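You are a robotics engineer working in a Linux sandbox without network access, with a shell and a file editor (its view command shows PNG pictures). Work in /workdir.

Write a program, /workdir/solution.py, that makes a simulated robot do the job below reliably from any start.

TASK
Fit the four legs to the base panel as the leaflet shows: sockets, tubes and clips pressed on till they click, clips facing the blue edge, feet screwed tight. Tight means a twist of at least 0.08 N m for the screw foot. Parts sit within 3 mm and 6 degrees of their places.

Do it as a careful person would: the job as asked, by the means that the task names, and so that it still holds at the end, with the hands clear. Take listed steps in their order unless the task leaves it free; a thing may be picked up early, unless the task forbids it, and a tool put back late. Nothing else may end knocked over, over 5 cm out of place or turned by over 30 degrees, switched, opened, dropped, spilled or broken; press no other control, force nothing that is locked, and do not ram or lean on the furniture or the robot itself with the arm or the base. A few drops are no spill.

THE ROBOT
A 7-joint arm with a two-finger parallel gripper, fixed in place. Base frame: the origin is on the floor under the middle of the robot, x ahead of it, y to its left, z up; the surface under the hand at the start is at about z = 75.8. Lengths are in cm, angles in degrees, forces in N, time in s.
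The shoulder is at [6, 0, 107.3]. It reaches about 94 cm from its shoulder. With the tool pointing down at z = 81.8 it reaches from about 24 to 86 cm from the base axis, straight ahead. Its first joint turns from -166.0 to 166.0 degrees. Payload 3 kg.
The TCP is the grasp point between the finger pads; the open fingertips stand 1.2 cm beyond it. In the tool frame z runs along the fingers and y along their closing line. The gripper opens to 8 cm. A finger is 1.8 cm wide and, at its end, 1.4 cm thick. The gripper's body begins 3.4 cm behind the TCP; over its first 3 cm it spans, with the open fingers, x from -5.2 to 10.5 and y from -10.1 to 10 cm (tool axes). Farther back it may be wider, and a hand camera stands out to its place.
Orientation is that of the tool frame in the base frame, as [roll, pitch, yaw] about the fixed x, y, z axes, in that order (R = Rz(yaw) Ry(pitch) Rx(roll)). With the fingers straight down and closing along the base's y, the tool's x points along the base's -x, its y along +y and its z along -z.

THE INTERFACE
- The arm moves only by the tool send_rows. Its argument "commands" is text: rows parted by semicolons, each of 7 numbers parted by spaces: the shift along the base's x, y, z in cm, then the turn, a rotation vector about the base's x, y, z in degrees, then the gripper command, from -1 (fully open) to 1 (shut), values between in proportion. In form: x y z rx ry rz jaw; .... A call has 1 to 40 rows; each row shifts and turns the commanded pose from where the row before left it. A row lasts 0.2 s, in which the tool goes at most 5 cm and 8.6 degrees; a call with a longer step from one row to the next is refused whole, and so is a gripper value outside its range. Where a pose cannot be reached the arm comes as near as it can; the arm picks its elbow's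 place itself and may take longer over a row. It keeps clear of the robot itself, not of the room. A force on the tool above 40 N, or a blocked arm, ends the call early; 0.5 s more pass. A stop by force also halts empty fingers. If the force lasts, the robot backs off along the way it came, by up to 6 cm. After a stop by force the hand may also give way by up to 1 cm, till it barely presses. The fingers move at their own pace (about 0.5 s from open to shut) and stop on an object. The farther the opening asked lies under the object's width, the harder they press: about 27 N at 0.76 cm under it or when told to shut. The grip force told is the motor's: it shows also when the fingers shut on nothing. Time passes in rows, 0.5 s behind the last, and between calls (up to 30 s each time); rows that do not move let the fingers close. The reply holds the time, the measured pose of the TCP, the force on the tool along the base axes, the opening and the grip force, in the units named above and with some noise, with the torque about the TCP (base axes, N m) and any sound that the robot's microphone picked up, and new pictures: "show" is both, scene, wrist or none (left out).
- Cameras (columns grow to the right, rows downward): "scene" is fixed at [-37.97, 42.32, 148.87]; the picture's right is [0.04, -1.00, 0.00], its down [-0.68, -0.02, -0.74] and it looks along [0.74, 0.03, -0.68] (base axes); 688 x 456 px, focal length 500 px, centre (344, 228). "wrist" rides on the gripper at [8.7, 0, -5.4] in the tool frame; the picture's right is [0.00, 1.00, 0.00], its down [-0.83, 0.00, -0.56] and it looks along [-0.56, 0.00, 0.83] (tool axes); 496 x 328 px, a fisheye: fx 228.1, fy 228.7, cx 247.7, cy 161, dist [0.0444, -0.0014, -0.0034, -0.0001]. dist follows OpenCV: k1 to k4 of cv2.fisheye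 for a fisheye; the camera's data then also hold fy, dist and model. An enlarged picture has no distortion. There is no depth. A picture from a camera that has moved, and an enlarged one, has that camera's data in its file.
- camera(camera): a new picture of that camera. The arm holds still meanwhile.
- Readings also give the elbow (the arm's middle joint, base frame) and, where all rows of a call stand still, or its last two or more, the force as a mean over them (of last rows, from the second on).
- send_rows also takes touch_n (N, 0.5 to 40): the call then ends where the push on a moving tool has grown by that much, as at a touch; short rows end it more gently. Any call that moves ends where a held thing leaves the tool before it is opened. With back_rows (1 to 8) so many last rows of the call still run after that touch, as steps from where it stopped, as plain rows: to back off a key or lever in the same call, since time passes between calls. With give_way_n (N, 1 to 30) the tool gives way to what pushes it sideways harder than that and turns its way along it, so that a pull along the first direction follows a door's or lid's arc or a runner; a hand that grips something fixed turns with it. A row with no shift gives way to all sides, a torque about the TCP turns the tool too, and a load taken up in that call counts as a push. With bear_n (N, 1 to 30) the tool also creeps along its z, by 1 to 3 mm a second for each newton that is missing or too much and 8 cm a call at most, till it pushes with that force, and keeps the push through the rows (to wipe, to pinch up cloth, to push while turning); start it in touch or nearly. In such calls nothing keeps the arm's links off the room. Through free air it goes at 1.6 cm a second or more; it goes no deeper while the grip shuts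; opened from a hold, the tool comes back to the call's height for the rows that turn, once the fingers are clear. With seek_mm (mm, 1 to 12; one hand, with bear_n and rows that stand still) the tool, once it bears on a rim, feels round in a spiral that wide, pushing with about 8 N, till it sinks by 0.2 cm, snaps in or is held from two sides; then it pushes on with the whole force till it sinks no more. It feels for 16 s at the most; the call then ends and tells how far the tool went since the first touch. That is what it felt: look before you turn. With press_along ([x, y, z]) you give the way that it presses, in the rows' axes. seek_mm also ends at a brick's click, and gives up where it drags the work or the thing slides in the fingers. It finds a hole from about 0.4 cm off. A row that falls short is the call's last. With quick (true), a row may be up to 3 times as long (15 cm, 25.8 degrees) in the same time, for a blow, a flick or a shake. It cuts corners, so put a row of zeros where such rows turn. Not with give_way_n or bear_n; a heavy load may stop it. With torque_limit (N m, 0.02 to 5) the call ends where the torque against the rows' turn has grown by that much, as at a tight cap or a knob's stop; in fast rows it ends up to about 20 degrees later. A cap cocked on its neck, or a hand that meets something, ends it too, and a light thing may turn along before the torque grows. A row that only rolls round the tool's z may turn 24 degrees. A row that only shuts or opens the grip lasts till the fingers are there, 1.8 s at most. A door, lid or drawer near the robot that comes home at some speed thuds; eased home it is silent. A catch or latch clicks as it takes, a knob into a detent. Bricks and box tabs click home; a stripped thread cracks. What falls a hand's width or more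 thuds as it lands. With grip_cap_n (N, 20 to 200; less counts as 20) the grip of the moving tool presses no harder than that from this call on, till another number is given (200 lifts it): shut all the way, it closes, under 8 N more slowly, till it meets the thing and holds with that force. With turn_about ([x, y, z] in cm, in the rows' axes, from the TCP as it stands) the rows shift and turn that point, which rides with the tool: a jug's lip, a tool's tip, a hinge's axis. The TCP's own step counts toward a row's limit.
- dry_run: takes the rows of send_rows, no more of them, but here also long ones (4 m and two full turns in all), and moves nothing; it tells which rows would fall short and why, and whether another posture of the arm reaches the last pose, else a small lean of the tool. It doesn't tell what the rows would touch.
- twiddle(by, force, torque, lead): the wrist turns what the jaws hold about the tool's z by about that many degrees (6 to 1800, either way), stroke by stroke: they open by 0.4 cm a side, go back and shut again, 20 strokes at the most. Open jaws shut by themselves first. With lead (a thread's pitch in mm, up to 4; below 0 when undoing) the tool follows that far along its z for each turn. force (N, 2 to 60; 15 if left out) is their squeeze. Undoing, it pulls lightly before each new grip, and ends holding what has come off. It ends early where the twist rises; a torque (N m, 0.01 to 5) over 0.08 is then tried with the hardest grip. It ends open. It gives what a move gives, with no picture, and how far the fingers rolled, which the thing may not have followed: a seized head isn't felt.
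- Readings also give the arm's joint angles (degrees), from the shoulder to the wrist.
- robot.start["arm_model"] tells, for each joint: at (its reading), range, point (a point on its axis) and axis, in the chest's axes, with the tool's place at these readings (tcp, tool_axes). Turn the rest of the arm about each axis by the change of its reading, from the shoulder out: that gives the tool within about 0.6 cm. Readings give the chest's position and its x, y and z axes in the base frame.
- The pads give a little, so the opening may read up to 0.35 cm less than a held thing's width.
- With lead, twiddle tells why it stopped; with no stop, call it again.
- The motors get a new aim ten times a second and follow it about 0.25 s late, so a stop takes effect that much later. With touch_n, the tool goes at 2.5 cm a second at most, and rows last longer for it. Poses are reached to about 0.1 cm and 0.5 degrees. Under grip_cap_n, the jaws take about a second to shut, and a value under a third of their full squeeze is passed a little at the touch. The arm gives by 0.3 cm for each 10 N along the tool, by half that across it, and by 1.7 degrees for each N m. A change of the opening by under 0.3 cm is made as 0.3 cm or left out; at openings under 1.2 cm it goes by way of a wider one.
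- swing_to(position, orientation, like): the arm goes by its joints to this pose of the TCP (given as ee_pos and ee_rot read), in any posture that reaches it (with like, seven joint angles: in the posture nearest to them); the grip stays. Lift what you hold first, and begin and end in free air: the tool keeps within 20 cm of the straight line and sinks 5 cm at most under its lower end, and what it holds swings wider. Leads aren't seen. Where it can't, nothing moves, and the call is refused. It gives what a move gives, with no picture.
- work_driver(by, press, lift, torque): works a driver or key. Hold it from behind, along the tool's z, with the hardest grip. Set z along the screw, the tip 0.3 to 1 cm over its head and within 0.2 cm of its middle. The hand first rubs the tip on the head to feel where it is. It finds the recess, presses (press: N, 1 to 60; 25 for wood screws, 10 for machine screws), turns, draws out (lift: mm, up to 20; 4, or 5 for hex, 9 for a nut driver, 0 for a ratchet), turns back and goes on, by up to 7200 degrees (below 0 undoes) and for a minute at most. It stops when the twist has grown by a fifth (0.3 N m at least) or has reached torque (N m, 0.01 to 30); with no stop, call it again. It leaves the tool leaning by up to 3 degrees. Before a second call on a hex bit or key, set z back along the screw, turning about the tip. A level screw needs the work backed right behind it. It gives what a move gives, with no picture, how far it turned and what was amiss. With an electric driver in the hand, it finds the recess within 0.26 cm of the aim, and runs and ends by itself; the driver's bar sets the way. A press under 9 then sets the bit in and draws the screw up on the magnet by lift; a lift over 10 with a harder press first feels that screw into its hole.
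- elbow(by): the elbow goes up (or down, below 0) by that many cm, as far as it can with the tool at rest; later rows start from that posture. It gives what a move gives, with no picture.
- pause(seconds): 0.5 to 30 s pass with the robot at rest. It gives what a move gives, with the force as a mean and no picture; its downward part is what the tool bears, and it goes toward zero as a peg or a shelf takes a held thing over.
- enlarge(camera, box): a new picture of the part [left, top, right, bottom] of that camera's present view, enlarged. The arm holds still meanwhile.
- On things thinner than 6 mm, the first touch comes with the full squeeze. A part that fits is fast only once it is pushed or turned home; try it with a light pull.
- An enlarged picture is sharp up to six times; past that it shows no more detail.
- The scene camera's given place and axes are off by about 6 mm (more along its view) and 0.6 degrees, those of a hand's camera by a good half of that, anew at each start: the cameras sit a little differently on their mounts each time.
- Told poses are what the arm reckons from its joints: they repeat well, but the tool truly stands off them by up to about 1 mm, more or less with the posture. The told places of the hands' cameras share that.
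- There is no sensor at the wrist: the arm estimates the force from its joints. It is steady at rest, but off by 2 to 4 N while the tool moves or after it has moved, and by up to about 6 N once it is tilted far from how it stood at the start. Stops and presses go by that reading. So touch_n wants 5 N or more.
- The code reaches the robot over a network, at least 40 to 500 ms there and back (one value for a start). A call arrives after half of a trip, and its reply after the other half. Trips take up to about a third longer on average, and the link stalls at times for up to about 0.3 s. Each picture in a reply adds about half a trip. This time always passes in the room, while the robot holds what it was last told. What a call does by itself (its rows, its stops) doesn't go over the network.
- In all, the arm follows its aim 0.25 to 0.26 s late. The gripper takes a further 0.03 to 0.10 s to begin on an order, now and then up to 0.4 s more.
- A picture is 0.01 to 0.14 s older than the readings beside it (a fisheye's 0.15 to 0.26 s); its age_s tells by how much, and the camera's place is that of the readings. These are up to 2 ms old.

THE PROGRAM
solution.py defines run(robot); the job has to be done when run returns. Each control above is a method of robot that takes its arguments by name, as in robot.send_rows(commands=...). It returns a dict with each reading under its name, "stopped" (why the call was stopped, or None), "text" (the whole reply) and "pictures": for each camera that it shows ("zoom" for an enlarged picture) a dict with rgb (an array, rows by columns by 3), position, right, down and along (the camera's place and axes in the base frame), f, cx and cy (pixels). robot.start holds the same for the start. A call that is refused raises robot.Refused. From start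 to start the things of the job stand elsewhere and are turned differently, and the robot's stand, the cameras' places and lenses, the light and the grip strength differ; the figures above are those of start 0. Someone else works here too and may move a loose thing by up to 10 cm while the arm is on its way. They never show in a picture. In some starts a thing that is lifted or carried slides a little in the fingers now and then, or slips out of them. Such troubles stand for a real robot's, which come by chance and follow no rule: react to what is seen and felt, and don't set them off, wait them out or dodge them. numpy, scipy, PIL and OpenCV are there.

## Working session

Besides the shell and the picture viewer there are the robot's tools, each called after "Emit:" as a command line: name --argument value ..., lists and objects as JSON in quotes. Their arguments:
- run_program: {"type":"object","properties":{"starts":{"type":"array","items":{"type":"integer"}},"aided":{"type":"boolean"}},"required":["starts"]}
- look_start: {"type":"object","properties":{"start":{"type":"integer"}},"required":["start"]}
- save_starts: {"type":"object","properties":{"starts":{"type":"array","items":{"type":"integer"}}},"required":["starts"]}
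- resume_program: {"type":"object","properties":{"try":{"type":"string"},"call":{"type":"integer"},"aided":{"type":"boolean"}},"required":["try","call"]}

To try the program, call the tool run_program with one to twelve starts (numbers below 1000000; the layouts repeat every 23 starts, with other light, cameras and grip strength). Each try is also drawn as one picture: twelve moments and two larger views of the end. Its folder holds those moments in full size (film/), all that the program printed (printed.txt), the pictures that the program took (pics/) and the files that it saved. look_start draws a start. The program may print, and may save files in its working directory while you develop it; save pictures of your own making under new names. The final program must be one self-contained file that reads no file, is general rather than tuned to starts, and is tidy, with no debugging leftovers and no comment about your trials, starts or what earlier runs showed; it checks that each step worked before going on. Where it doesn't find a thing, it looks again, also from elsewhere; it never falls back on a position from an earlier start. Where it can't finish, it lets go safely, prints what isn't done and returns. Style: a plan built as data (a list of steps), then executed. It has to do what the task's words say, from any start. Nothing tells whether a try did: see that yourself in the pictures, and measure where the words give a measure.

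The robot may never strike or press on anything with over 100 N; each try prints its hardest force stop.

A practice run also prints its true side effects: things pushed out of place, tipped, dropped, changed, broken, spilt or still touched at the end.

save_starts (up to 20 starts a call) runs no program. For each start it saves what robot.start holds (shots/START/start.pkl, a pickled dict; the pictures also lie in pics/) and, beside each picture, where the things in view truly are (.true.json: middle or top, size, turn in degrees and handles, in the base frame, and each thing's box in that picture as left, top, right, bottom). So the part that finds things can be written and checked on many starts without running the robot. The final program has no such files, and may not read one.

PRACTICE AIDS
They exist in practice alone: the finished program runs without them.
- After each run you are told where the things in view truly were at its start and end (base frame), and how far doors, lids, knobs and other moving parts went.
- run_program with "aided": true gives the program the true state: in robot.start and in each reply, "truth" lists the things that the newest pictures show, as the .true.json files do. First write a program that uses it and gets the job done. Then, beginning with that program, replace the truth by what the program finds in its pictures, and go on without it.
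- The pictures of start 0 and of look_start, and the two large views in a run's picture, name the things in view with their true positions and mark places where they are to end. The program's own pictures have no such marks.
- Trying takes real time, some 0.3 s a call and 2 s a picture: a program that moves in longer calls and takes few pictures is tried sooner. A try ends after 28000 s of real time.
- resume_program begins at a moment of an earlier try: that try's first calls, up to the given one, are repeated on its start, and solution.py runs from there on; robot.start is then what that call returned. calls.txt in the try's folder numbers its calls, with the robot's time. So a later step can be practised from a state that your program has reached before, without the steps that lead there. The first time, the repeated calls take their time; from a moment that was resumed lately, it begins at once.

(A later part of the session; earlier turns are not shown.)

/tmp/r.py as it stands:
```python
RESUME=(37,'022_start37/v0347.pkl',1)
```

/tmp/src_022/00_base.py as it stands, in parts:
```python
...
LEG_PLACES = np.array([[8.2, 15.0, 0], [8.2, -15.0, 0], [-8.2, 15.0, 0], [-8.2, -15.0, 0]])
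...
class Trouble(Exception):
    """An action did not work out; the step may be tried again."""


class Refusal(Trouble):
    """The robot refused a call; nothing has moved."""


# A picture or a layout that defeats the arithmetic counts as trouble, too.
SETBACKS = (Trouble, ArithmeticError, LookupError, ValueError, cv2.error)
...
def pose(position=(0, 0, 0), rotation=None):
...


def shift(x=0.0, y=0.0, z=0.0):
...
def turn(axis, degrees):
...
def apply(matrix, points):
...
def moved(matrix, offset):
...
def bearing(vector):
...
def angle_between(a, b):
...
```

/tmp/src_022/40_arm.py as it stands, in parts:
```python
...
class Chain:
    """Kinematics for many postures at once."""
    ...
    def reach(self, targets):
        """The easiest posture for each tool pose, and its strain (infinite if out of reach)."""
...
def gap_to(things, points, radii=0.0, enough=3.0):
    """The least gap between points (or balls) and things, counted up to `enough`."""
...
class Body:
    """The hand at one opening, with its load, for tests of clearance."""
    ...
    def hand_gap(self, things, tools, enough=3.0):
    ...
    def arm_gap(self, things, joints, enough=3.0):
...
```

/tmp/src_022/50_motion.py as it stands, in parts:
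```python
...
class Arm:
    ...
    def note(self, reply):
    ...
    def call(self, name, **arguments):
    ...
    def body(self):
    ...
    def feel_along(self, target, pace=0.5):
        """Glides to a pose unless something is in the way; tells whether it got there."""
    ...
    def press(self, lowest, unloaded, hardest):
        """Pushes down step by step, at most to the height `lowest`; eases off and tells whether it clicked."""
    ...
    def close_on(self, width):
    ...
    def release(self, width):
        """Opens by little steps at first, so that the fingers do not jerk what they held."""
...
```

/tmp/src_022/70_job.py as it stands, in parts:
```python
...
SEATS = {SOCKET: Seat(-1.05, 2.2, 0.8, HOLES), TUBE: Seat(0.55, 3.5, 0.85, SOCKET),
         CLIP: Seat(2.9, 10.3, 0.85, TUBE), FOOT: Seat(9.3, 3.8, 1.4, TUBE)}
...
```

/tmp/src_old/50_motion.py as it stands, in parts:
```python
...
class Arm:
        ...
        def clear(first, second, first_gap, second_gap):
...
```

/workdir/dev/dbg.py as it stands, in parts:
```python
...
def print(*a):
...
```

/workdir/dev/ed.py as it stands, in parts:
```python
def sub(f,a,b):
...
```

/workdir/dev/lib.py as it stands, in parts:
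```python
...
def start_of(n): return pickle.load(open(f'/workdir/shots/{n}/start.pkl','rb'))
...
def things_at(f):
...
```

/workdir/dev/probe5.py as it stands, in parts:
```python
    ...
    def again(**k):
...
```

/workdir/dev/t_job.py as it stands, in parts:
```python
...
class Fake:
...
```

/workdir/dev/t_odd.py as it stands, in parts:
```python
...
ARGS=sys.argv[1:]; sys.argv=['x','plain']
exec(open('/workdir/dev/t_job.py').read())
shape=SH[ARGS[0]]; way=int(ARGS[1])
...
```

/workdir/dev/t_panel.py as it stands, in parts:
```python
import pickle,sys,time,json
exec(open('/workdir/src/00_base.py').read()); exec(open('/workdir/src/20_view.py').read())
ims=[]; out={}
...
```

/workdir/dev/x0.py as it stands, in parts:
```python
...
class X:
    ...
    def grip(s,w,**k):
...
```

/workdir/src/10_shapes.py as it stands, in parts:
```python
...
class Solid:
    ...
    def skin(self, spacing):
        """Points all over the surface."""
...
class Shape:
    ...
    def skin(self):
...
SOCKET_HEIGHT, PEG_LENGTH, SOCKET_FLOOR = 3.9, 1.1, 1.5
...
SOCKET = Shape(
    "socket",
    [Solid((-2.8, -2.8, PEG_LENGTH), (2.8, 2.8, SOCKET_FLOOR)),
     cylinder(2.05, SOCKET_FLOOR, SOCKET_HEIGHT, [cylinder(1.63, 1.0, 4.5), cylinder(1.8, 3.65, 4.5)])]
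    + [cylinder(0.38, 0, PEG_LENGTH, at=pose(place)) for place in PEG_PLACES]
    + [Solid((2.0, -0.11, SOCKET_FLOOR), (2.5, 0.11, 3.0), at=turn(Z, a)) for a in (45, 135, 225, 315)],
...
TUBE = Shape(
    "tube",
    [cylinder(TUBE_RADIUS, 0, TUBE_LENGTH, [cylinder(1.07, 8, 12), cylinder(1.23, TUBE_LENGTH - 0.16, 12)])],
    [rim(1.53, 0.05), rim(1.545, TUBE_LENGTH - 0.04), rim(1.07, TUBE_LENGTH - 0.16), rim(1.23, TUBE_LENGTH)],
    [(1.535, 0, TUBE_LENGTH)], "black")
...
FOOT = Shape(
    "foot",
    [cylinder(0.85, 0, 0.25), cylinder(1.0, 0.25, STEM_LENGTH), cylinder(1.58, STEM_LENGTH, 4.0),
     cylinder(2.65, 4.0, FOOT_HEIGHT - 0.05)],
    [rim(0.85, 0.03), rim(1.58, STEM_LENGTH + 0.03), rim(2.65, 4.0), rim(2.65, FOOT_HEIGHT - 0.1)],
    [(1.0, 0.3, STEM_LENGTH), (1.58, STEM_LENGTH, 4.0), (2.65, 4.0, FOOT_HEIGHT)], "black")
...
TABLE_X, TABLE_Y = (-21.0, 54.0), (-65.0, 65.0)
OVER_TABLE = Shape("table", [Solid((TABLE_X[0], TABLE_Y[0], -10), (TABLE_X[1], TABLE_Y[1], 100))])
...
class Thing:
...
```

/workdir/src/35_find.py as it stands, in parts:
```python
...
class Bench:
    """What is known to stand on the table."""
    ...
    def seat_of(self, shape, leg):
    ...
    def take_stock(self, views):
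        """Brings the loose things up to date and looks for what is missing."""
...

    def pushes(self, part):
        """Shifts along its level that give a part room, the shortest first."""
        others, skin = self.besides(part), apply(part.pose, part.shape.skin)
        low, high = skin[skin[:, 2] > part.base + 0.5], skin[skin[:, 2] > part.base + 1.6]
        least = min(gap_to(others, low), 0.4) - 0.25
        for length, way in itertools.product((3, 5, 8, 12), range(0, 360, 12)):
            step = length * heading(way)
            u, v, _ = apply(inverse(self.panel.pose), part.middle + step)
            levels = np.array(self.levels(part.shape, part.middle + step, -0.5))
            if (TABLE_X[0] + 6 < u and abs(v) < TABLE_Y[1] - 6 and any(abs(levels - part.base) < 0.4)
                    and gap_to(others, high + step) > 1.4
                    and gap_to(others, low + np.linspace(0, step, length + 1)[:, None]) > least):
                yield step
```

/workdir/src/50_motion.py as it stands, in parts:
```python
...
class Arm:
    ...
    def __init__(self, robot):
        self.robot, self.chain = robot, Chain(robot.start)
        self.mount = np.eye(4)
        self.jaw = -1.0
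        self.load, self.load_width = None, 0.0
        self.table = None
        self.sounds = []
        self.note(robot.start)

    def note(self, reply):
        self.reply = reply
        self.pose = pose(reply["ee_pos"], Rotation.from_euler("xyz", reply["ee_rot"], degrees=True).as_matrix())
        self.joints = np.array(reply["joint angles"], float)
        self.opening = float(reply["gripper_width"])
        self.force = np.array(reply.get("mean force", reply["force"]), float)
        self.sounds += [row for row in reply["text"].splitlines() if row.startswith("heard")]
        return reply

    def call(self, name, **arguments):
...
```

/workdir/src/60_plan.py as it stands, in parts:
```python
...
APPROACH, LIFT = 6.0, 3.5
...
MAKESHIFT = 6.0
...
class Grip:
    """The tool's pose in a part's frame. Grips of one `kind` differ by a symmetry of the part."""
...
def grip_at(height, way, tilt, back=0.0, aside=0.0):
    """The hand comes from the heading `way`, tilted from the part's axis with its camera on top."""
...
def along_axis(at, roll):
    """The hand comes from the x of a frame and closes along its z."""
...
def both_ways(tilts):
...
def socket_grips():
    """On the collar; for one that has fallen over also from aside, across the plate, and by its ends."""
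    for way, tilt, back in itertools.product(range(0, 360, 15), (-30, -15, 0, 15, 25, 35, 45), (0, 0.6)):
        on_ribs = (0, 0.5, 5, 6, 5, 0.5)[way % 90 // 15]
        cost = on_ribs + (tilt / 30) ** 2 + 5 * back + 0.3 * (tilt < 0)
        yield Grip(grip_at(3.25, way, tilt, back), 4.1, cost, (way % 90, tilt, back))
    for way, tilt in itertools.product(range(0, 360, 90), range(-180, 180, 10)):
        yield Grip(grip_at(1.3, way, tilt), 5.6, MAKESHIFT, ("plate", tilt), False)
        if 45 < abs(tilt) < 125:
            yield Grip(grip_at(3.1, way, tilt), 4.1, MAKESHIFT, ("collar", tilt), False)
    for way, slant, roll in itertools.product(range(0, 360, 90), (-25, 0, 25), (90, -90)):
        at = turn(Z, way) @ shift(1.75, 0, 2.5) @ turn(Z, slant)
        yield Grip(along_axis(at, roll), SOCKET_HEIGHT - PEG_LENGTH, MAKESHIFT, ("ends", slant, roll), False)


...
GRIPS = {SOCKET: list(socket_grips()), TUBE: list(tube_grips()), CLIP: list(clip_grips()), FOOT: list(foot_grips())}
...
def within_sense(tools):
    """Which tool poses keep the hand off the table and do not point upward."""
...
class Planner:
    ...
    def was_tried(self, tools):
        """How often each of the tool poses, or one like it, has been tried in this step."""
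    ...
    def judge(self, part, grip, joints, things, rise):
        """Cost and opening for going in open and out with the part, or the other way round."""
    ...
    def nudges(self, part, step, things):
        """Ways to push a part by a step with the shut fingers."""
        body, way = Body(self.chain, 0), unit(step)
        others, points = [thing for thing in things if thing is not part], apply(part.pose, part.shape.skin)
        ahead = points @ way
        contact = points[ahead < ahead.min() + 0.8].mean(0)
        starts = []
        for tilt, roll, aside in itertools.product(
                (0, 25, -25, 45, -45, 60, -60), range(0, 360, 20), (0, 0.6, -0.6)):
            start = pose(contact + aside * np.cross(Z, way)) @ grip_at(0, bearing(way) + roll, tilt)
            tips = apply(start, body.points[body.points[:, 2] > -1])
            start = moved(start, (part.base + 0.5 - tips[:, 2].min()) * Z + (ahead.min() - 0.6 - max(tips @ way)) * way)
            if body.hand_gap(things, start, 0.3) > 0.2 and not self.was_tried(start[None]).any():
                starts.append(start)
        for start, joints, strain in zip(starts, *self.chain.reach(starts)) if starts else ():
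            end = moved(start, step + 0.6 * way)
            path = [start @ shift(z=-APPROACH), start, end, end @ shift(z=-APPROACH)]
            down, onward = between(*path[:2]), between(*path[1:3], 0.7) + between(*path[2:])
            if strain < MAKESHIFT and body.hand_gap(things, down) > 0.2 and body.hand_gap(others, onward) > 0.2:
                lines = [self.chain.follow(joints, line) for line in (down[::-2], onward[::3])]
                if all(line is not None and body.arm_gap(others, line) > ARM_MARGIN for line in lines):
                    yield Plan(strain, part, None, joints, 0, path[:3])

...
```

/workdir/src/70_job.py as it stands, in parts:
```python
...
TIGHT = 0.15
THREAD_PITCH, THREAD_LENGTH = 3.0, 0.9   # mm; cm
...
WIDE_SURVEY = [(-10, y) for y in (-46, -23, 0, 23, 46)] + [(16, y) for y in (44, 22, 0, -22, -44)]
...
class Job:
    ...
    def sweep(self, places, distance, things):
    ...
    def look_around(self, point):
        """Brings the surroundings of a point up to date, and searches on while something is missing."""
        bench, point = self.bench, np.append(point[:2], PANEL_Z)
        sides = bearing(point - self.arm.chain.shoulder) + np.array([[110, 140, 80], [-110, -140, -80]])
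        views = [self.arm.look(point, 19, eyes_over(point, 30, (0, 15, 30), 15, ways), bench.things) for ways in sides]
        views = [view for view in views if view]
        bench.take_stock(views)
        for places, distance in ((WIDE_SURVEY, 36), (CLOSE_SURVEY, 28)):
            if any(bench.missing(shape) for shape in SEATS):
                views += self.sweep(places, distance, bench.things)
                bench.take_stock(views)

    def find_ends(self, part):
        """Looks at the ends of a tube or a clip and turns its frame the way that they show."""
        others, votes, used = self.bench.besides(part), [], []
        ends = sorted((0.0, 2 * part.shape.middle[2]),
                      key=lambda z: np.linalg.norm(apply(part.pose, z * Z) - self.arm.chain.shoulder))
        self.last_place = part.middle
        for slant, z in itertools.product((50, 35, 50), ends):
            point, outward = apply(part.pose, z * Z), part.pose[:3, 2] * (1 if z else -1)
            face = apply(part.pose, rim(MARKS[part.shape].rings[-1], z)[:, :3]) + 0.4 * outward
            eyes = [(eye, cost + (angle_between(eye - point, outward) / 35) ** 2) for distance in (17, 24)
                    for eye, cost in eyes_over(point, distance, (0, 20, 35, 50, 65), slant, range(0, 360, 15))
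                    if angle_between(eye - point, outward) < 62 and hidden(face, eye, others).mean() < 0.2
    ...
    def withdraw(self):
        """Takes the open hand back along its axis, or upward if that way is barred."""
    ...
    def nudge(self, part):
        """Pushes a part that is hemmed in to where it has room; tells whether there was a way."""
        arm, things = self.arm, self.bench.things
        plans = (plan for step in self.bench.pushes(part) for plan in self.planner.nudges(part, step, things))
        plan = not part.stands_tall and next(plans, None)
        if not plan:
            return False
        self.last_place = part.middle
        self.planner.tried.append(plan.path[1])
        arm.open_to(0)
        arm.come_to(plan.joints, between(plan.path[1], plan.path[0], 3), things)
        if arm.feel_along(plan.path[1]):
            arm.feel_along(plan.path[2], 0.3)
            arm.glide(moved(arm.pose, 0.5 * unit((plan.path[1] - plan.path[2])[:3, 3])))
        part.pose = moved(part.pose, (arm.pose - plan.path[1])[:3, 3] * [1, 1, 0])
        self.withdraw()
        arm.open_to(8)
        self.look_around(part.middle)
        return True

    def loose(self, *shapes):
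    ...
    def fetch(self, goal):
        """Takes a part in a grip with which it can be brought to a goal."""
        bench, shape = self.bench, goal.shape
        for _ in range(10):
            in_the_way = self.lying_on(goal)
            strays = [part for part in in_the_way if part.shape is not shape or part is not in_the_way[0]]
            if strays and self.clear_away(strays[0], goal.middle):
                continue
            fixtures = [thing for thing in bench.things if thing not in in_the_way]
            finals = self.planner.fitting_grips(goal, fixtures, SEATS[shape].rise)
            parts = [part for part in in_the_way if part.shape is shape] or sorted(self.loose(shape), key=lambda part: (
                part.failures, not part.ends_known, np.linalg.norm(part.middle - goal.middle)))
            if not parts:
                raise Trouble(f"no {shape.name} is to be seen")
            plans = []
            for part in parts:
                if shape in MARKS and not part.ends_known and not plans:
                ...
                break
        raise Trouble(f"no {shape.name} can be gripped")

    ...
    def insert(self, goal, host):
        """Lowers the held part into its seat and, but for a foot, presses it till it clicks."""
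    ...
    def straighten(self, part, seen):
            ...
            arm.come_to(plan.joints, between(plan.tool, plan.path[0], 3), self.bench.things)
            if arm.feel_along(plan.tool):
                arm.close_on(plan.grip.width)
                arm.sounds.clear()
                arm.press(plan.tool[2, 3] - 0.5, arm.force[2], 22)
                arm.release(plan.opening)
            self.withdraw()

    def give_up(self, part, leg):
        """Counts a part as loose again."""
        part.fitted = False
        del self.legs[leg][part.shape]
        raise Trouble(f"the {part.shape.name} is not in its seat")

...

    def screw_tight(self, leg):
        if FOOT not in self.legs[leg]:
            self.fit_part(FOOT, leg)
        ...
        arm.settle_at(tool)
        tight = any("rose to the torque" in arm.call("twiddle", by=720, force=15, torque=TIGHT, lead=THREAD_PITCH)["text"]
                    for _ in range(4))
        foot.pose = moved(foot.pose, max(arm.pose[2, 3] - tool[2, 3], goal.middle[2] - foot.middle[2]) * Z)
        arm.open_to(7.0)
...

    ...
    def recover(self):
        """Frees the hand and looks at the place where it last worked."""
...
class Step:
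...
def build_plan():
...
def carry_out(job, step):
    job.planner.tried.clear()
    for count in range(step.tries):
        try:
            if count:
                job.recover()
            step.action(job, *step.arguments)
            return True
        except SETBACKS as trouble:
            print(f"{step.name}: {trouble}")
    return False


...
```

View /tmp/m.png

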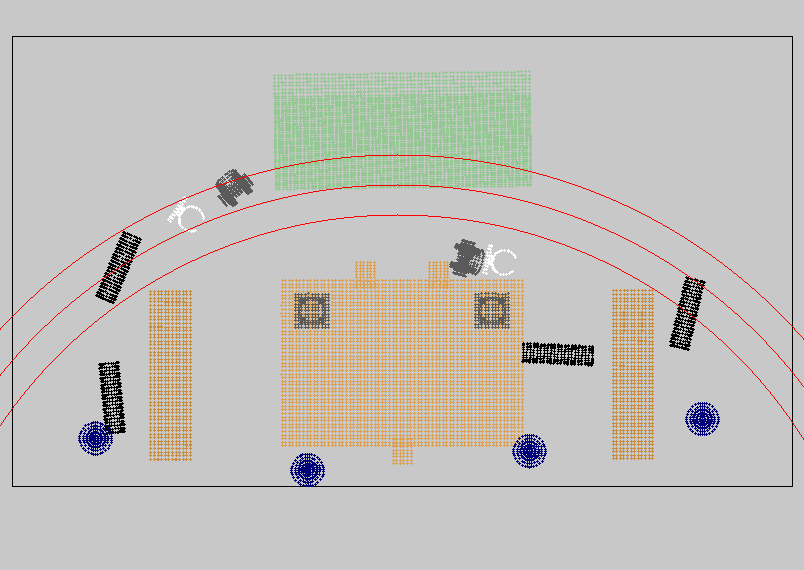

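```bash
cd /workdir; cat > /tmp/a.py <<'E'
exec(open('/workdir/dev/lib.py').read())
from collections import Counter
th=things_at('runs/026_start51/v0196.pkl'); ch=Chain(start_of(51)); pl=Planner(ch)
for s in [t for t in th if t.shape is SOCKET and not t.fitted]:
    print('socket',s.middle)
    others=[t for t in th if t is not s]
    tools=s.pose@np.array([g.pose for g in GRIPS[SOCKET]]); ok=within_sense(tools)
    q,st=ch.reach(tools[ok])
    for g,T,j,k in zip([g for g,o in zip(GRIPS[SOCKET],ok) if o],tools[ok],q,st):
        if abs(T[2,1])>0.5 or not np.isfinite(k): continue
        shut=Body(ch,g.width+0.5)
        gaps={t.shape.name:round(shut.hand_gap([t],T,0.5),2) for t in others if shut.hand_gap([t],T,0.5)<0.3}
        print(' ',g.kind,'cost %.1f'%(g.cost+(6*T[2,1])**2),'strain %.1f'%k,'self %.2f'%gap_to([s],apply(T,shut.points)),gaps if len(gaps)<5 else 'table',pl.judge(s,g,j,others,LIFT))
E
OMP_NUM_THREADS=1 python /tmp/a.py | head -70
```

```text
socket [46.31 79.17 76.54]
  ('plate', 160) cost 6.0 strain 2.0 self 0.25 {'leaflet': np.float64(-0.07)} None
  ('plate', 170) cost 6.0 strain 3.0 self 0.25 table None
socket [65.47 43.08 76.54]
  ('plate', -130) cost 6.0 strain 1.2 self 0.25 {'panel': np.float64(-0.52)} None
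  ('plate', -120) cost 6.0 strain 0.4 self 0.25 {'panel': np.float64(-0.44)} None
  ('collar', -120) cost 6.0 strain 0.3 self -0.10 {'panel': np.float64(-0.58)} None
  ('plate', -110) cost 6.0 strain 0.0 self 0.25 {'panel': np.float64(-0.31)} None
  ('collar', -110) cost 6.0 strain 0.0 self 0.08 {'panel': np.float64(-0.62)} None
  ('plate', -100) cost 6.0 strain 0.0 self 0.25 {'panel': np.float64(-0.38)} None
  ('collar', -100) cost 6.0 strain 0.0 self 0.25 {'panel': np.float64(-0.56)} None
  ('plate', -90) cost 6.0 strain 0.0 self 0.27 {'panel': np.float64(-0.49)} None
  ('collar', -90) cost 6.0 strain 0.0 self 0.25 {'panel': np.float64(-0.52), 'socket': np.float64(0.21)} None
  ('plate', -80) cost 6.0 strain 0.1 self 0.25 {'panel': np.float64(-0.55)} None
  ('collar', -80) cost 6.0 strain 0.1 self 0.25 {'panel': np.float64(-0.49), 'socket': np.float64(-0.15)} None
  ('plate', -70) cost 6.0 strain 0.1 self 0.25 {'panel': np.float64(-0.57)} None
  ('collar', -70) cost 6.0 strain 0.1 self 0.25 {'panel': np.float64(-0.45), 'clip': np.float64(0.03), 'socket': np.float64(-0.03)} None
  ('plate', -60) cost 6.0 strain 0.2 self 0.25 {'panel': np.float64(-0.54), 'clip': np.float64(0.18), 'socket': np.float64(-0.01)} None
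  ('collar', -60) cost 6.0 strain 0.2 self 0.22 {'panel': np.float64(-0.58), 'clip': np.float64(-0.02), 'socket': np.float64(-0.07)} None
  ('plate', -50) cost 6.0 strain 0.3 self 0.25 {'panel': np.float64(-0.48), 'clip': np.float64(-0.06), 'socket': np.float64(-0.2)} None
  ('collar', -50) cost 6.0 strain 0.3 self 0.14 table None
  ('plate', 80) cost 6.0 strain 0.1 self 0.25 {'panel': np.float64(-0.55)} None
  ('collar', 80) cost 6.0 strain 0.1 self 0.25 {'panel': np.float64(-0.49), 'socket': np.float64(-0.15)} None
  ('plate', 90) cost 6.0 strain 0.0 self 0.27 {'panel': np.float64(-0.49)} None
  ('collar', 90) cost 6.0 strain 0.0 self 0.25 {'panel': np.float64(-0.52), 'socket': np.float64(0.21)} None
  ('plate', 100) cost 6.0 strain 0.0 self 0.25 {'panel': np.float64(-0.38)} None
  ('collar', 100) cost 6.0 strain 0.0 self 0.25 {'panel': np.float64(-0.56)} None
  ('plate', 110) cost 6.0 strain 0.0 self 0.25 {'panel': np.float64(-0.31)} None
  ('collar', 110) cost 6.0 strain 0.0 self 0.08 {'panel': np.float64(-0.62)} None
  ('plate', 120) cost 6.0 strain 0.0 self 0.25 {'panel': np.float64(-0.44)} None
  ('collar', 120) cost 6.0 strain 0.0 self -0.10 {'panel': np.float64(-0.58)} None
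  ('plate', 130) cost 6.0 strain 0.0 self 0.25 {'panel': np.float64(-0.52)} None
  ('plate', 140) cost 6.0 strain 0.1 self 0.25 {'panel': np.float64(-0.57)} None
  ('plate', 150) cost 6.0 strain 0.1 self 0.25 {'panel': np.float64(-0.57)} None
  ('plate', 160) cost 6.0 strain 0.5 self 0.25 {'panel': np.float64(-0.52)} None
  ('ends', 0, 90) cost 9.2 strain 0.1 self 0.25 {'clip': np.float64(-0.19)} None
  ('ends', 0, -90) cost 9.2 strain 0.0 self 0.25 {'clip': np.float64(-0.19)} None
  ('ends', 25, 90) cost 9.2 strain 0.2 self 0.13 {'clip': np.float64(-0.13)} None
  ('ends', 25, -90) cost 9.2 strain 0.2 self 0.13 {'clip': np.float64(-0.13)} None
```

```bash
cd /workdir; cp -r src /tmp/src_026; cat dev/ed.py dev/resume.py dev/drop.py dev/mk; cat > /tmp/e.py <<'E'
import sys; sys.path.insert(0,'/workdir/dev')
from ed import *
J='/workdir/src/70_job.py'; P='/workdir/src/60_plan.py'; F='/workdir/src/35_find.py'; M='/workdir/src/50_motion.py'; B='/workdir/src/00_base.py'
sub(P,'''    for way, tilt in itertools.product(range(0, 360, 90), range(-180, 180, 10)):
        yield Grip(grip_at(1.3, way, tilt), 5.6, MAKESHIFT, ("plate", tilt), False)
        if 45 < abs(tilt) < 125:
            yield Grip(grip_at(3.1, way, tilt), 4.1, MAKESHIFT, ("collar", tilt), False)
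    for way, slant, roll in itertools.product(range(0, 360, 90), (-25, 0, 25), (90, -90)):
        at = turn(Z, way) @ shift(1.75, 0, 2.5) @ turn(Z, slant)
        yield Grip(along_axis(at, roll), SOCKET_HEIGHT - PEG_LENGTH, MAKESHIFT, ("ends", slant, roll), False)
''','''    for way, tilt, back in itertools.product(range(0, 360, 90), range(-180, 180, 10), both_ways((0, 1.0, 2.0))):
        yield Grip(grip_at(1.3, way, tilt, back), 5.6, MAKESHIFT + abs(back), ("plate", tilt, back), False)
        if 45 < abs(tilt) < 125 and not back:
            yield Grip(grip_at(3.1, way, tilt), 4.1, MAKESHIFT, ("collar", tilt), False)
    for way, out, slant, roll in itertools.product(range(0, 360, 90), (1.75, 2.3), (-25, 0, 25), (90, -90)):
        tool = along_axis(turn(Z, way) @ shift(out, 0, 2.5) @ turn(Z, slant), roll)
        yield Grip(tool, SOCKET_HEIGHT - PEG_LENGTH, MAKESHIFT + out - 1.75, ("ends", out, slant, roll), False)
''')
sub(P,'''        others, points = [thing for thing in things if thing is not part], apply(part.pose, part.shape.skin)
        ahead = points @ way
        contact = points[ahead < ahead.min() + 0.8].mean(0)
        starts = []
        for tilt, roll, aside in itertools.product(
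                (0, 25, -25, 45, -45, 60, -60), range(0, 360, 20), (0, 0.6, -0.6)):
            start = pose(contact + aside * np.cross(Z, way)) @ grip_at(0, bearing(way) + roll, tilt)
            tips = apply(start, body.points[body.points[:, 2] > -1])
            start = moved(start, (part.base + 0.5 - tips[:, 2].min()) * Z + (ahead.min() - 0.6 - max(tips @ way)) * way)
            if body.hand_gap(things, start, 0.3) > 0.2 and not self.was_tried(start[None]).any():
                starts.append(start)
''','''        others, skin = [thing for thing in things if thing is not part], apply(part.pose, part.shape.skin)
        starts = []
        for level in (part.base + 0.5, part.base + 2.1):
            points = skin[skin[:, 2] > level + 0.4]
            if starts or not len(points):
                break
            ahead = points @ way
            contact = points[ahead < ahead.min() + 0.8].mean(0)
            for tilt, roll, aside in itertools.product(
                    (0, 25, -25, 45, -45, 60, -60), range(0, 360, 20), (0, 0.6, -0.6)):
                start = pose(contact + aside * np.cross(Z, way)) @ grip_at(0, bearing(way) + roll, tilt)
                tips = apply(start, body.points[body.points[:, 2] > -1])
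                start = moved(start, (level - tips[:, 2].min()) * Z + (ahead.min() - 0.6 - max(tips @ way)) * way)
                if body.hand_gap(things, start, 0.3) > 0.2 and not self.was_tried(start[None]).any():
                    starts.append(start)
''')
sub(F,'''    def pushes(self, part):
        """Shifts along its level that give a part room, the shortest first."""
''','''    def pushes(self, part, shoulder):
        """Shifts along its level that give a part room and keep it in reach, the shortest first."""
        farthest = max(np.linalg.norm((part.middle - shoulder)[:2]) - 1, 80)
''')
sub(F,'''            if (TABLE_X[0] + 6 < u and abs(v) < TABLE_Y[1] - 6 and any(abs(levels - part.base) < 0.4)
''','''            if (TABLE_X[0] + 6 < u and abs(v) < TABLE_Y[1] - 6 and any(abs(levels - part.base) < 0.4)
                    and np.linalg.norm((part.middle + step - shoulder)[:2]) < farthest
''')
sub(J,'''        plans = (plan for step in self.bench.pushes(part) for plan in self.planner.nudges(part, step, things))
''','''        plans = (plan for step in self.bench.pushes(part, arm.chain.shoulder)
                 for plan in self.planner.nudges(part, step, things))
''')
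sub(J,'''                views += self.sweep(places, distance, bench.things)
                bench.take_stock(views)

''','''                views += self.sweep(places, distance, bench.things)
                bench.take_stock(views)
        self.keep_seated_feet()

    def keep_seated_feet(self):
        """Counts a foot that has dropped into a tube's mouth as put in: lifting it could pull the tube out."""
        for (leg, parts), foot in itertools.product(enumerate(self.legs), self.loose(FOOT)):
            seat = self.bench.seat_of(FOOT, leg)
            offset = foot.middle - seat.middle
            if (TUBE in parts and FOOT not in parts and angle_between(foot.pose[:3, 2], Z) < 5
                    and np.linalg.norm(offset[:2]) < 0.45 and -0.3 < offset[2] < SEATS[FOOT].entered):
                foot.pose, foot.fitted, parts[FOOT] = moved(seat.pose, offset[2] * Z), True, foot

''')
sub(J,'''            if arm.feel_along(plan.tool):
                arm.close_on(plan.grip.width)
                arm.sounds.clear()
                arm.press(plan.tool[2, 3] - 0.5, arm.force[2], 22)
                arm.release(plan.opening)
            self.withdraw()
''','''            if arm.feel_along(plan.tool):
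                self.press_again(plan, 22)
            self.withdraw()

    def press_again(self, plan, force):
        """Takes hold of the seated part between the fingers, presses it down and lets go."""
        arm = self.arm
        arm.close_on(plan.grip.width)
        arm.sounds.clear()
        arm.press(arm.pose[2, 3] - 0.8, arm.force[2], force)
        arm.release(plan.opening)
''')
sub(J,'''        tight = any("rose to the torque" in arm.call("twiddle", by=720, force=15, torque=TIGHT, lead=THREAD_PITCH)["text"]
                    for _ in range(4))
''','''        tight = self.turn_home(plan)
''')
sub(J,'''    def screw_tight(self, leg):
''','''    def turn_home(self, plan):
        """Turns a foot and tells whether it got tight. If its leg may have come loose, presses that down again."""
        for count in range(5):
            if count == 2 or count == 0 and self.arm.has_popped:
                self.press_again(plan, 28)
            reply = self.arm.call("twiddle", by=720, force=15, torque=TIGHT, lead=THREAD_PITCH)
            tight = "rose to the torque" in reply["text"]
            if tight or reply["stopped"]:
                return tight
        return False

    def screw_tight(self, leg):
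''')
sub(M,'''        self.sounds = []
        self.note''','''        self.sounds, self.has_popped = [], False
        self.note''')
sub(M,'''if row.startswith("heard")]
''','''if row.startswith("heard")]
        self.has_popped |= any("pop" in sound for sound in self.sounds)
''')
sub(B,'''    """An action did not work out; the step may be tried again."""
''','''    """An action did not work out; the step may be tried again."""
    weight = 1


class DeadEnd(Trouble):
    """A long search has come to nothing; it uses up more of a step's tries."""
    weight = 3
''')
sub(J,'raise Trouble(f"no {shape.name} is to be seen")','raise DeadEnd(f"no {shape.name} is to be seen")')
sub(J,'raise Trouble(f"no {shape.name} can be gripped")','raise DeadEnd(f"no {shape.name} can be gripped")')
sub(J,'''    for count in range(step.tries):
        try:
            if count:
                job.recover()
            step.action(job, *step.arguments)
            return True
        except SETBACKS as trouble:
            print(f"{step.name}: {trouble}")
''','''    used = 0
    while used < step.tries:
        try:
            if used:
                job.recover()
            step.action(job, *step.arguments)
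            return True
        except SETBACKS as trouble:
            print(f"{step.name}: {trouble}")
            used += getattr(trouble, "weight", 1)
''')
E
python /tmp/e.py; grep -h "no room" runs/*/log.txt | cut -c1-300 | head -3
```

```text
def sub(f,a,b):
    f='/workdir/src/'+f; s=open(f).read(); assert s.count(a)==1,(f,a,s.count(a)); open(f,'w').write(s.replace(a,b))
def cut(f,a,b,new):
    f='/workdir/src/'+f; s=open(f).read(); i=s.index(a); j=s.index(b,i) if b else len(s); open(f,'w').write(s[:i]+new+s[j:])
# resumes the job from a saved picture's bench; RESUME = (start, view file, steps to run)
def run(robot):
    import pickle as pk
    n,f,count=RESUME; st=dict(robot.start); full=pk.load(open(f'/workdir/shots/{n}/start.pkl','rb')); D=pk.load(open('/workdir/runs/'+f,'rb'))
    for k in ('arm_model','pictures'): st[k]=full[k]
    class Rb:
        start=st; Refused=robot.Refused
        def __getattr__(s,n): return getattr(robot,n)
    job=_S['job']=Job(Rb()); SH={s.name:s for s in (SOCKET,TUBE,CLIP,FOOT,BLOCK,PANEL,WALLS,LEAFLET)}
    th=[Thing(SH[a],p,fitted=k) for a,p,k in D['things']]; job.bench=Bench(th[0].pose); job.bench.things+=th[2:]
    job.arm.mount=D['mount']; job.arm.table=Thing(OVER_TABLE,th[0].pose); job.last_place=D['point']
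    for t in th[2:]:
        if t.fitted and t.shape in SEATS: job.legs[int(np.linalg.norm((apply(th[0].pose,LEG_PLACES)-t.middle)[:,:2],axis=1).argmin())][t.shape]=t
    job.recover()
    steps=[s for s in build_plan()[2:-1] if (s.arguments[0] not in job.legs[s.arguments[1]] if len(s.arguments)==2 else FOOT not in job.legs[s.arguments[0]])]
    for s in steps[:count]:
        if not carry_out(job,replace(s,tries=2)): break
    job.park(); log('END T',time.time()-_t0)
# practice only: lets go of parts in mid-air to exercise the recovery
_rng=np.random.default_rng(int(abs(time.time())*1000)%100000); _swing=Arm.swing; _D=dict(last=-99,count={})
def _sw(self,joints):
    _swing(self,joints)
    if self.load and _S['n']-_D['last']>70 and _D['count'].get(self.load.shape.name,0)<(1 if self.load.shape is TUBE else 2) and _rng.random()<0.45:
        job=_S['job']; part=replace(self.load,pose=self.pose@self.load.pose); u,v,_=apply(inverse(job.bench.panel.pose),part.middle)
        if u>-12 and abs(v)<52 and part.base>77:
            _D['last']=_S['n']; _D['count'][part.shape.name]=_D['count'].get(part.shape.name,0)+1
            log('DROP',part.shape.name,part.middle,'uv %.0f %.0f'%(u,v)); self.load=None
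            self.open_to(min(8,self.opening+2.5)); self.rest(3); self.open_to(0); raise Trouble('practice drop')
Arm.swing=_sw
#!/bin/bash
cd /workdir; for f in src/*.py; do cat $f; echo; echo; done | python -c "
import sys,re
s=re.sub(r'\n{4,}','\n\n\n',sys.stdin.read()).rstrip()+'\n'
open('solution.py','w').write(s)"
if [ "$1" != clean ]; then cat dev/dbg.py "$@" >> solution.py; fi; python -c "import ast;ast.parse(open('/workdir/solution.py').read())"
    643 twidd 1314.10 [22.57, 36.67, 90.05] [179.8, -0.9, 94.5] F [0.2, -0.9, 0.6] w 5.28 q   {'by': 720, 'force': 15, 'torque': 0.15, 'lead': 3.0} fingers rolled: 90.0|strokes: 8|stopped: the arm has no room for the strokes
    644 twidd 1334.00 [22.57, 36.67, 90.05] [179.8, -0.9, 94.5] F [0.3, -0.9, 0.4] w 5.28 q   {'by': 720, 'force': 15, 'torque': 0.15, 'lead': 3.0} fingers rolled: 0.0|strokes: 3|stopped: the arm has no room for the strokes
    645 twidd 1353.90 [22.57, 36.67, 90.05] [179.8, -0.9, 94.5] F [0.3, -1.0, 0.4] w 5.28 q   {'by': 720, 'force': 15, 'torque': 0.15, 'lead': 3.0} fingers rolled: 0.0|strokes: 3|stopped: the arm has no room for the strokesTraceback (most recent call last):
  File "/tmp/e.py", line 4, in <module>
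    sub(P,'''    for way, tilt in itertools.product(range(0, 360, 90), range(-180, 180, 10)):
    ~~~^^^^^^^^^^^^^^^^^^^^^^^^^^^^^^^^^^^^^^^^^^^^^^^^^^^^^^^^^^^^^^^^^^^^^^^^^^^^^^^^^^^^^^
            yield Grip(grip_at(1.3, way, tilt), 5.6, MAKESHIFT, ("plate", tilt), False)
            ^^^^^^^^^^^^^^^^^^^^^^^^^^^^^^^^^^^^^^^^^^^^^^^^^^^^^^^^^^^^^^^^^^^^^^^^^^^
    ...<11 lines>...
            yield Grip(tool, SOCKET_HEIGHT - PEG_LENGTH, MAKESHIFT + out - 1.75, ("ends", out, slant, roll), False)
            ^^^^^^^^^^^^^^^^^^^^^^^^^^^^^^^^^^^^^^^^^^^^^^^^^^^^^^^^^^^^^^^^^^^^^^^^^^^^^^^^^^^^^^^^^^^^^^^^^^^^^^^
    ''')
    ^^^^
  File "/workdir/dev/ed.py", line 2, in sub
    f='/workdir/src/'+f; s=open(f).read(); assert s.count(a)==1,(f,a,s.count(a)); open(f,'w').write(s.replace(a,b))
                           ~~~~^^^
FileNotFoundError: [Errno 2] No such file or directory: '/workdir/src//workdir/src/60_plan.py'
```

```bash
cd /workdir; sed -i "s#/workdir/src/##g" /tmp/e.py; python /tmp/e.py && cat > /tmp/a.py <<'E'
import sys
sys.argv=['x','plain']
exec(open('/workdir/dev/t_job.py').read())
n=51; case=51; rng=np.random.default_rng(0); RT=[]; t0=time.time()
rob=Fake(n); job=rob.job=Job(rob); job.shoving=False; job.now=''; job.notes=[]; job.takes=0; job.arm.note(rob.reply())
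things=things_at('runs/026_start51/v0196.pkl'); b=Bench(things[0].pose); b.things+=things[2:]; job.arm.table=Thing(OVER_TABLE,things[0].pose)
job.bench=b; job.sweep(WIDE_SURVEY[-1:],36,b.things); rob.worst=(9,"")
for t in things[2:]:
    if t.fitted and t.shape in SEATS: job.legs[int(np.linalg.norm((apply(things[0].pose,LEG_PLACES)-t.middle)[:,:2],axis=1).argmin())][t.shape]=t
for leg in (2,3):
    print(carry_out(job,Step('x',Job.fit_part,(SOCKET,leg),2)),job.notes,rob.worst,time.time()-t0)
E
V=1 OMP_NUM_THREADS=1 python /tmp/a.py
```

```text
  take socket [65.47 43.08 76.54] ('plate', -50, -2.0) 5.4
  take socket [48.7  41.75 77.76] (0, 0, 0) 0.2
True [] (0.21, 'rows ') 7.4486706256866455
x: no socket can be gripped
False ['nudge socket False 0.0cm 16s'] (0.21, 'rows ') 62.27633500099182
```

```bash
cd /workdir; cat > /tmp/a.py <<'E'
exec(open('/workdir/dev/lib.py').read())
th=things_at('runs/026_start51/v0196.pkl'); ch=Chain(start_of(51)); pl=Planner(ch)
for s in [t for t in th if t.shape is SOCKET and not t.fitted][:1]:
    print('socket',s.middle)
    others=[t for t in th if t is not s]
    tools=s.pose@np.array([g.pose for g in GRIPS[SOCKET]]); ok=within_sense(tools)
    q,st=ch.reach(tools[ok])
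    for g,T,j,k in zip([g for g,o in zip(GRIPS[SOCKET],ok) if o],tools[ok],q,st):
        if not np.isfinite(k): continue
        shut=Body(ch,g.width+0.5)
        gaps={t.shape.name:round(float(shut.hand_gap([t],T,0.5)),2) for t in others if shut.hand_gap([t],T,0.5)<0.3}
        print(' ',g.kind,T[:3,2],'cost %.1f'%(g.cost+(6*T[2,1])**2),'strain %.1f'%k,'self %.2f'%gap_to([s],apply(T,shut.points)),gaps if len(gaps)<5 else 'table','arm %.1f'%shut.arm_gap(others,j),pl.judge(s,g,j,others,LIFT))
E
OMP_NUM_THREADS=1 python /tmp/a.py | head -70
```

```text
socket [46.31 79.17 76.54]
  ('plate', -150, -2.0) [ 0.07  0.68 -0.73] cost 8.0 strain 1.4 self 0.25 table arm 3.0 None
  ('plate', -180, 1.0) [ 0.09  0.95 -0.29] cost 7.0 strain 3.1 self 0.25 table arm 2.7 None
  ('plate', -180, 2.0) [ 0.09  0.95 -0.29] cost 8.0 strain 3.0 self 0.25 {'leaflet': -0.05} arm 3.0 None
  ('plate', -170, 2.0) [ 0.1   0.99 -0.12] cost 8.0 strain 2.7 self 0.25 table arm 0.8 None
  ('plate', 160, -1.0) [ 0.08  0.8  -0.6 ] cost 7.0 strain 2.2 self 0.25 table arm 3.0 None
  ('plate', 160, 0) [ 0.08  0.8  -0.6 ] cost 6.0 strain 2.0 self 0.25 {'leaflet': -0.07} arm 3.0 None
  ('plate', 160, 1.0) [ 0.08  0.8  -0.6 ] cost 7.0 strain 1.9 self 0.25 {'leaflet': -0.07} arm 3.0 None
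  ('plate', 160, 2.0) [ 0.08  0.8  -0.6 ] cost 8.0 strain 1.9 self 0.25 {'leaflet': -0.13} arm 3.0 None
  ('plate', 170, 0) [ 0.09  0.89 -0.45] cost 6.0 strain 3.0 self 0.25 table arm 3.0 None
  ('plate', 170, 1.0) [ 0.09  0.89 -0.45] cost 7.0 strain 2.7 self 0.25 {'leaflet': -0.12} arm 3.0 None
  ('plate', 170, 2.0) [ 0.09  0.89 -0.45] cost 8.0 strain 2.5 self 0.25 {'leaflet': -0.12} arm 3.0 None
```

```bash
cd /workdir; python - <<'E'
s=open('dev/resume.py').read()
s=s.replace("    job.recover()\n","").replace("    for s in steps[:count]:","    job.recover()\n    for s in steps[:count] if count>0 else build_plan()[count-1:-1]:")
open('dev/resume.py','w').write(s)
E
echo "RESUME=(52,'026_start52/v0677.pkl',-2)" > /tmp/r.py; dev/mk dev/resume.py /tmp/r.py; sed -n 674,677p runs/026_start52/calls.txt | cut -c1-150
```

```text
674 1336.0 s send_rows
675 1337.5 s swing_to
676 1338.3 s send_rows
677 1338.4 s enlarge
```

Emit:
resume_program --try "026_start52" --call 675 --aided true

```text
start 52: the program ran to its end; ended at 1444 s after 28 calls; force stops 0; side effects: none; picture: runs/028_start52/film.png
truly, at the start (base frame, cm): leg socket middle [10.3, 40.2, 75.9], turned 82.0 degrees; leg socket middle [72.5, -9.1, 75.9], turned 62.0 degrees; leg socket middle [18.7, 50.7, 75.9], turned -128.0 degrees; leg socket middle [58.8, 16.1, 75.9], turned 141.0 degrees; leg tube middle [34.6, 57.9, 75.6], turned 147.0 degrees; leg tube middle [45.8, 4.1, 75.6], turned -14.0 degrees; leg tube middle [5.4, 63.9, 75.6], turned 31.0 degrees; leg tube middle [80.6, 2.0, 75.6], turned 113.0 degrees; kickboard clip middle [23.5, 77.3, 75.2], turned 95.0 degrees; kickboard clip middle [67.2, 21.4, 75.2], turned -95.0 degrees; screw foot middle [-2.9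, 51.6, 76.6], turned 82.0 degrees; screw foot middle [83.5, 22.8, 76.6], turned -138.0 degrees; screw foot middle [15.2, 32.2, 76.6], turned -164.0 degrees; screw foot middle [58.9, -0.3, 77.2], turned -44.0 degrees; drilled block middle [11.1, 56.4, 75.6], turned -51.0 degrees
truly, at the end (base frame, cm): leg socket middle [43.7, 15.4, 76.7], turned 45.0 degrees; leg socket middle [34.1, 48.2, 76.7], turned -135.0 degrees; leg socket middle [55.3, 27.0, 76.8], turned -135.0 degrees; leg socket middle [22.5, 36.6, 76.7], turned -135.0 degrees; leg tube middle [34.1, 48.2, 82.1], turned 67.0 degrees; leg tube middle [55.3, 27.0, 82.2], turned -35.0 degrees; leg tube middle [22.5, 36.7, 82.1], turned 105.0 degrees; leg tube middle [43.6, 15.4, 82.1], turned -16.0 degrees; kickboard clip middle [22.0, 36.2, 80.0], turned -46.0 degrees; kickboard clip middle [43.2, 15.1, 79.9], turned -51.0 degrees; screw foot middle [34.1, 48.2, 87.7], turned 102.0 degrees; screw foot middle [22.5, 36.7, 87.7], turned 42.0 degrees; screw foot middle [43.6, 15.4, 87.7], turned 53.0 degrees; screw foot middle [55.3, 26.9, 87.8], turned -67.0 degrees
```

```bash
cd /workdir; cut -c1-260 runs/028_start52/log.txt | grep -v "picture\|swing"; echo "RESUME=(52,'026_start52/v0700.pkl',-1)" > /tmp/r.py; dev/mk dev/resume.py /tmp/r.py
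```

```text
recover
    1 send_ 1330.90 [43.92, 17.11, 98.0] [-175.5, -9.8, 178.1] F [0.3, 0.1, -0.6] w 8.00 q    
    3 send_ 1332.60 [43.92, 17.11, 98.0] [-175.5, -9.8, 178.1] F [0.3, 0.1, -0.6] w 8.00 q    
    6 send_ 1335.50 [45.94, 13.24, 97.84] [172.0, -11.1, -147.0] F [0.2, 1.4, -0.2] w 8.00 q    
stock [0, 0, 0, 0, 0] l1.00 b1.00 b1.00 T 876.32
== foot 3 T 876.32
confirm 8 score 0.73 off [-0.02 -0.03 -0.  ] [ 0.2 -0.2  0. ] TRUE-goal [ 0.01 -0.04  0.12] yaw 48.0 tilt 0
== screw 3
    9 send_ 1338.70 [45.95, 13.24, 97.84] [172.0, -11.1, -147.0] F [0.2, 1.5, -0.3] w 6.99 q    
    11 send_ 1341.20 [43.66, 15.45, 96.57] [179.9, 0.0, -144.7] F [1.3, 0.2, -0.2] w 6.99 q    
confirm 12 score 0.70 off [ 0.01 -0.04  0.01] [0.1 0.  0. ] TRUE-goal [ 0.01 -0.04  0.12] yaw 48.0 tilt 0
    14 send_ 1343.60 [43.71, 15.41, 96.63] [179.9, 0.0, -145.2] F [-0.1, 0.2, -0.4] w 6.99 q    
    15 send_ 1347.20 [43.74, 15.44, 90.64] [-179.8, -0.2, -144.8] F [0.3, -0.2, -0.4] w 6.99 q   {'touch_n': 9} 
    16 send_ 1348.40 [43.63, 15.45, 90.65] [179.8, 0.1, -144.9] F [0.0, -0.9, -0.3] w 6.99 q    
    17 send_ 1349.60 [43.74, 15.32, 90.55] [-179.8, -0.2, -144.8] F [0.5, -1.2, -0.9] w 6.99 q    
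    18 send_ 1350.80 [43.74, 15.43, 90.66] [179.8, 0.1, -145.3] F [0.8, -0.4, -1.3] w 6.99 q    
    19 twidd 1398.80 [43.66, 15.44, 90.04] [-179.3, 0.7, -145.6] F [0.4, -0.0, -0.4] w 6.65 q   {'by': 720, 'force': 15, 'torque': 0.15, 'lead': 3.0} fingers rolled: 720.0|strokes: 6
    20 twidd 1435.00 [43.56, 15.31, 89.74] [-179.2, -0.2, -88.5] F [0.5, -0.4, -1.2] w 6.67 q   {'by': 720, 'force': 15, 'torque': 0.15, 'lead': 3.0} fingers rolled: 345.0|strokes: 5|stopped: the twist at the wrist rose to the torque asked for
    21 send_ 1436.40 [43.56, 15.31, 89.73] [-179.2, -0.2, -88.5] F [0.5, -0.4, -1.2] w 6.97 q    
    22 send_ 1438.40 [43.48, 15.29, 95.72] [-179.2, -0.2, -88.5] F [0.0, 0.4, -1.7] w 6.97 q    
confirm 23 score 0.76 off [-0.08 -0.01 -0.05] [-0.3 -0.4  0. ] TRUE-goal [-0.09 -0.04  0.04] yaw 53.0 tilt 0
    24 send_ 1439.80 [43.48, 15.29, 95.71] [-179.2, -0.2, -88.5] F [-0.0, 0.4, -1.7] w 7.96 q    
    27 send_ 1443.80 [31.81, 32.63, 109.29] [180.0, -24.3, -29.9] F [0.8, -0.9, -0.0] w 7.96 q    
END T 954.67
```

Emit:
resume_program --try "026_start52" --call 701 --aided true

```text
start 52: the program ran to its end; ended at 1949 s after 79 calls; force stops 0; side effects: none; picture: runs/029_start52/film.png
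truly, at the start (base frame, cm): leg socket middle [10.3, 40.2, 75.9], turned 82.0 degrees; leg socket middle [72.5, -9.1, 75.9], turned 62.0 degrees; leg socket middle [18.7, 50.7, 75.9], turned -128.0 degrees; leg socket middle [58.8, 16.1, 75.9], turned 141.0 degrees; leg tube middle [34.6, 57.9, 75.6], turned 147.0 degrees; leg tube middle [45.8, 4.1, 75.6], turned -14.0 degrees; leg tube middle [5.4, 63.9, 75.6], turned 31.0 degrees; leg tube middle [80.6, 2.0, 75.6], turned 113.0 degrees; kickboard clip middle [23.5, 77.3, 75.2], turned 95.0 degrees; kickboard clip middle [67.2, 21.4, 75.2], turned -95.0 degrees; screw foot middle [-2.9, 51.6, 76.6], turned 82.0 degrees; screw foot middle [83.5, 22.8, 76.6], turned -138.0 degrees; screw foot middle [15.2, 32.2, 76.6], turned -164.0 degrees; screw foot middle [58.9, -0.3, 77.2], turned -44.0 degrees; drilled block middle [11.1, 56.4, 75.6], turned -51.0 degrees
truly, at the end (base frame, cm): leg socket middle [43.7, 15.4, 76.6], turned 45.0 degrees; leg socket middle [34.1, 48.2, 76.7], turned -135.0 degrees; leg socket middle [55.3, 27.0, 76.8], turned -135.0 degrees; leg socket middle [22.5, 36.6, 76.7], turned -135.0 degrees; leg tube middle [34.1, 48.2, 82.1], turned 67.0 degrees; leg tube middle [55.3, 27.0, 82.2], turned -35.0 degrees; leg tube middle [22.5, 36.7, 82.1], turned 105.0 degrees; leg tube middle [43.7, 15.4, 82.0], turned -94.0 degrees; kickboard clip middle [22.0, 36.2, 80.0], turned -46.0 degrees; kickboard clip middle [43.2, 15.1, 79.9], turned -51.0 degrees; screw foot middle [34.1, 48.2, 87.7], turned 102.0 degrees; screw foot middle [22.5, 36.7, 87.7], turned 42.0 degrees; screw foot middle [43.7, 15.4, 87.6], turned -30.0 degrees; screw foot middle [55.3, 26.9, 87.8], turned -67.0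 degrees; leaflet middle [69.8, 50.2, 87.3], turned -58.0 degrees
screw the front right foot tight: the foot did not come down tight
screw the front right foot tight: the foot did not come down tight
```

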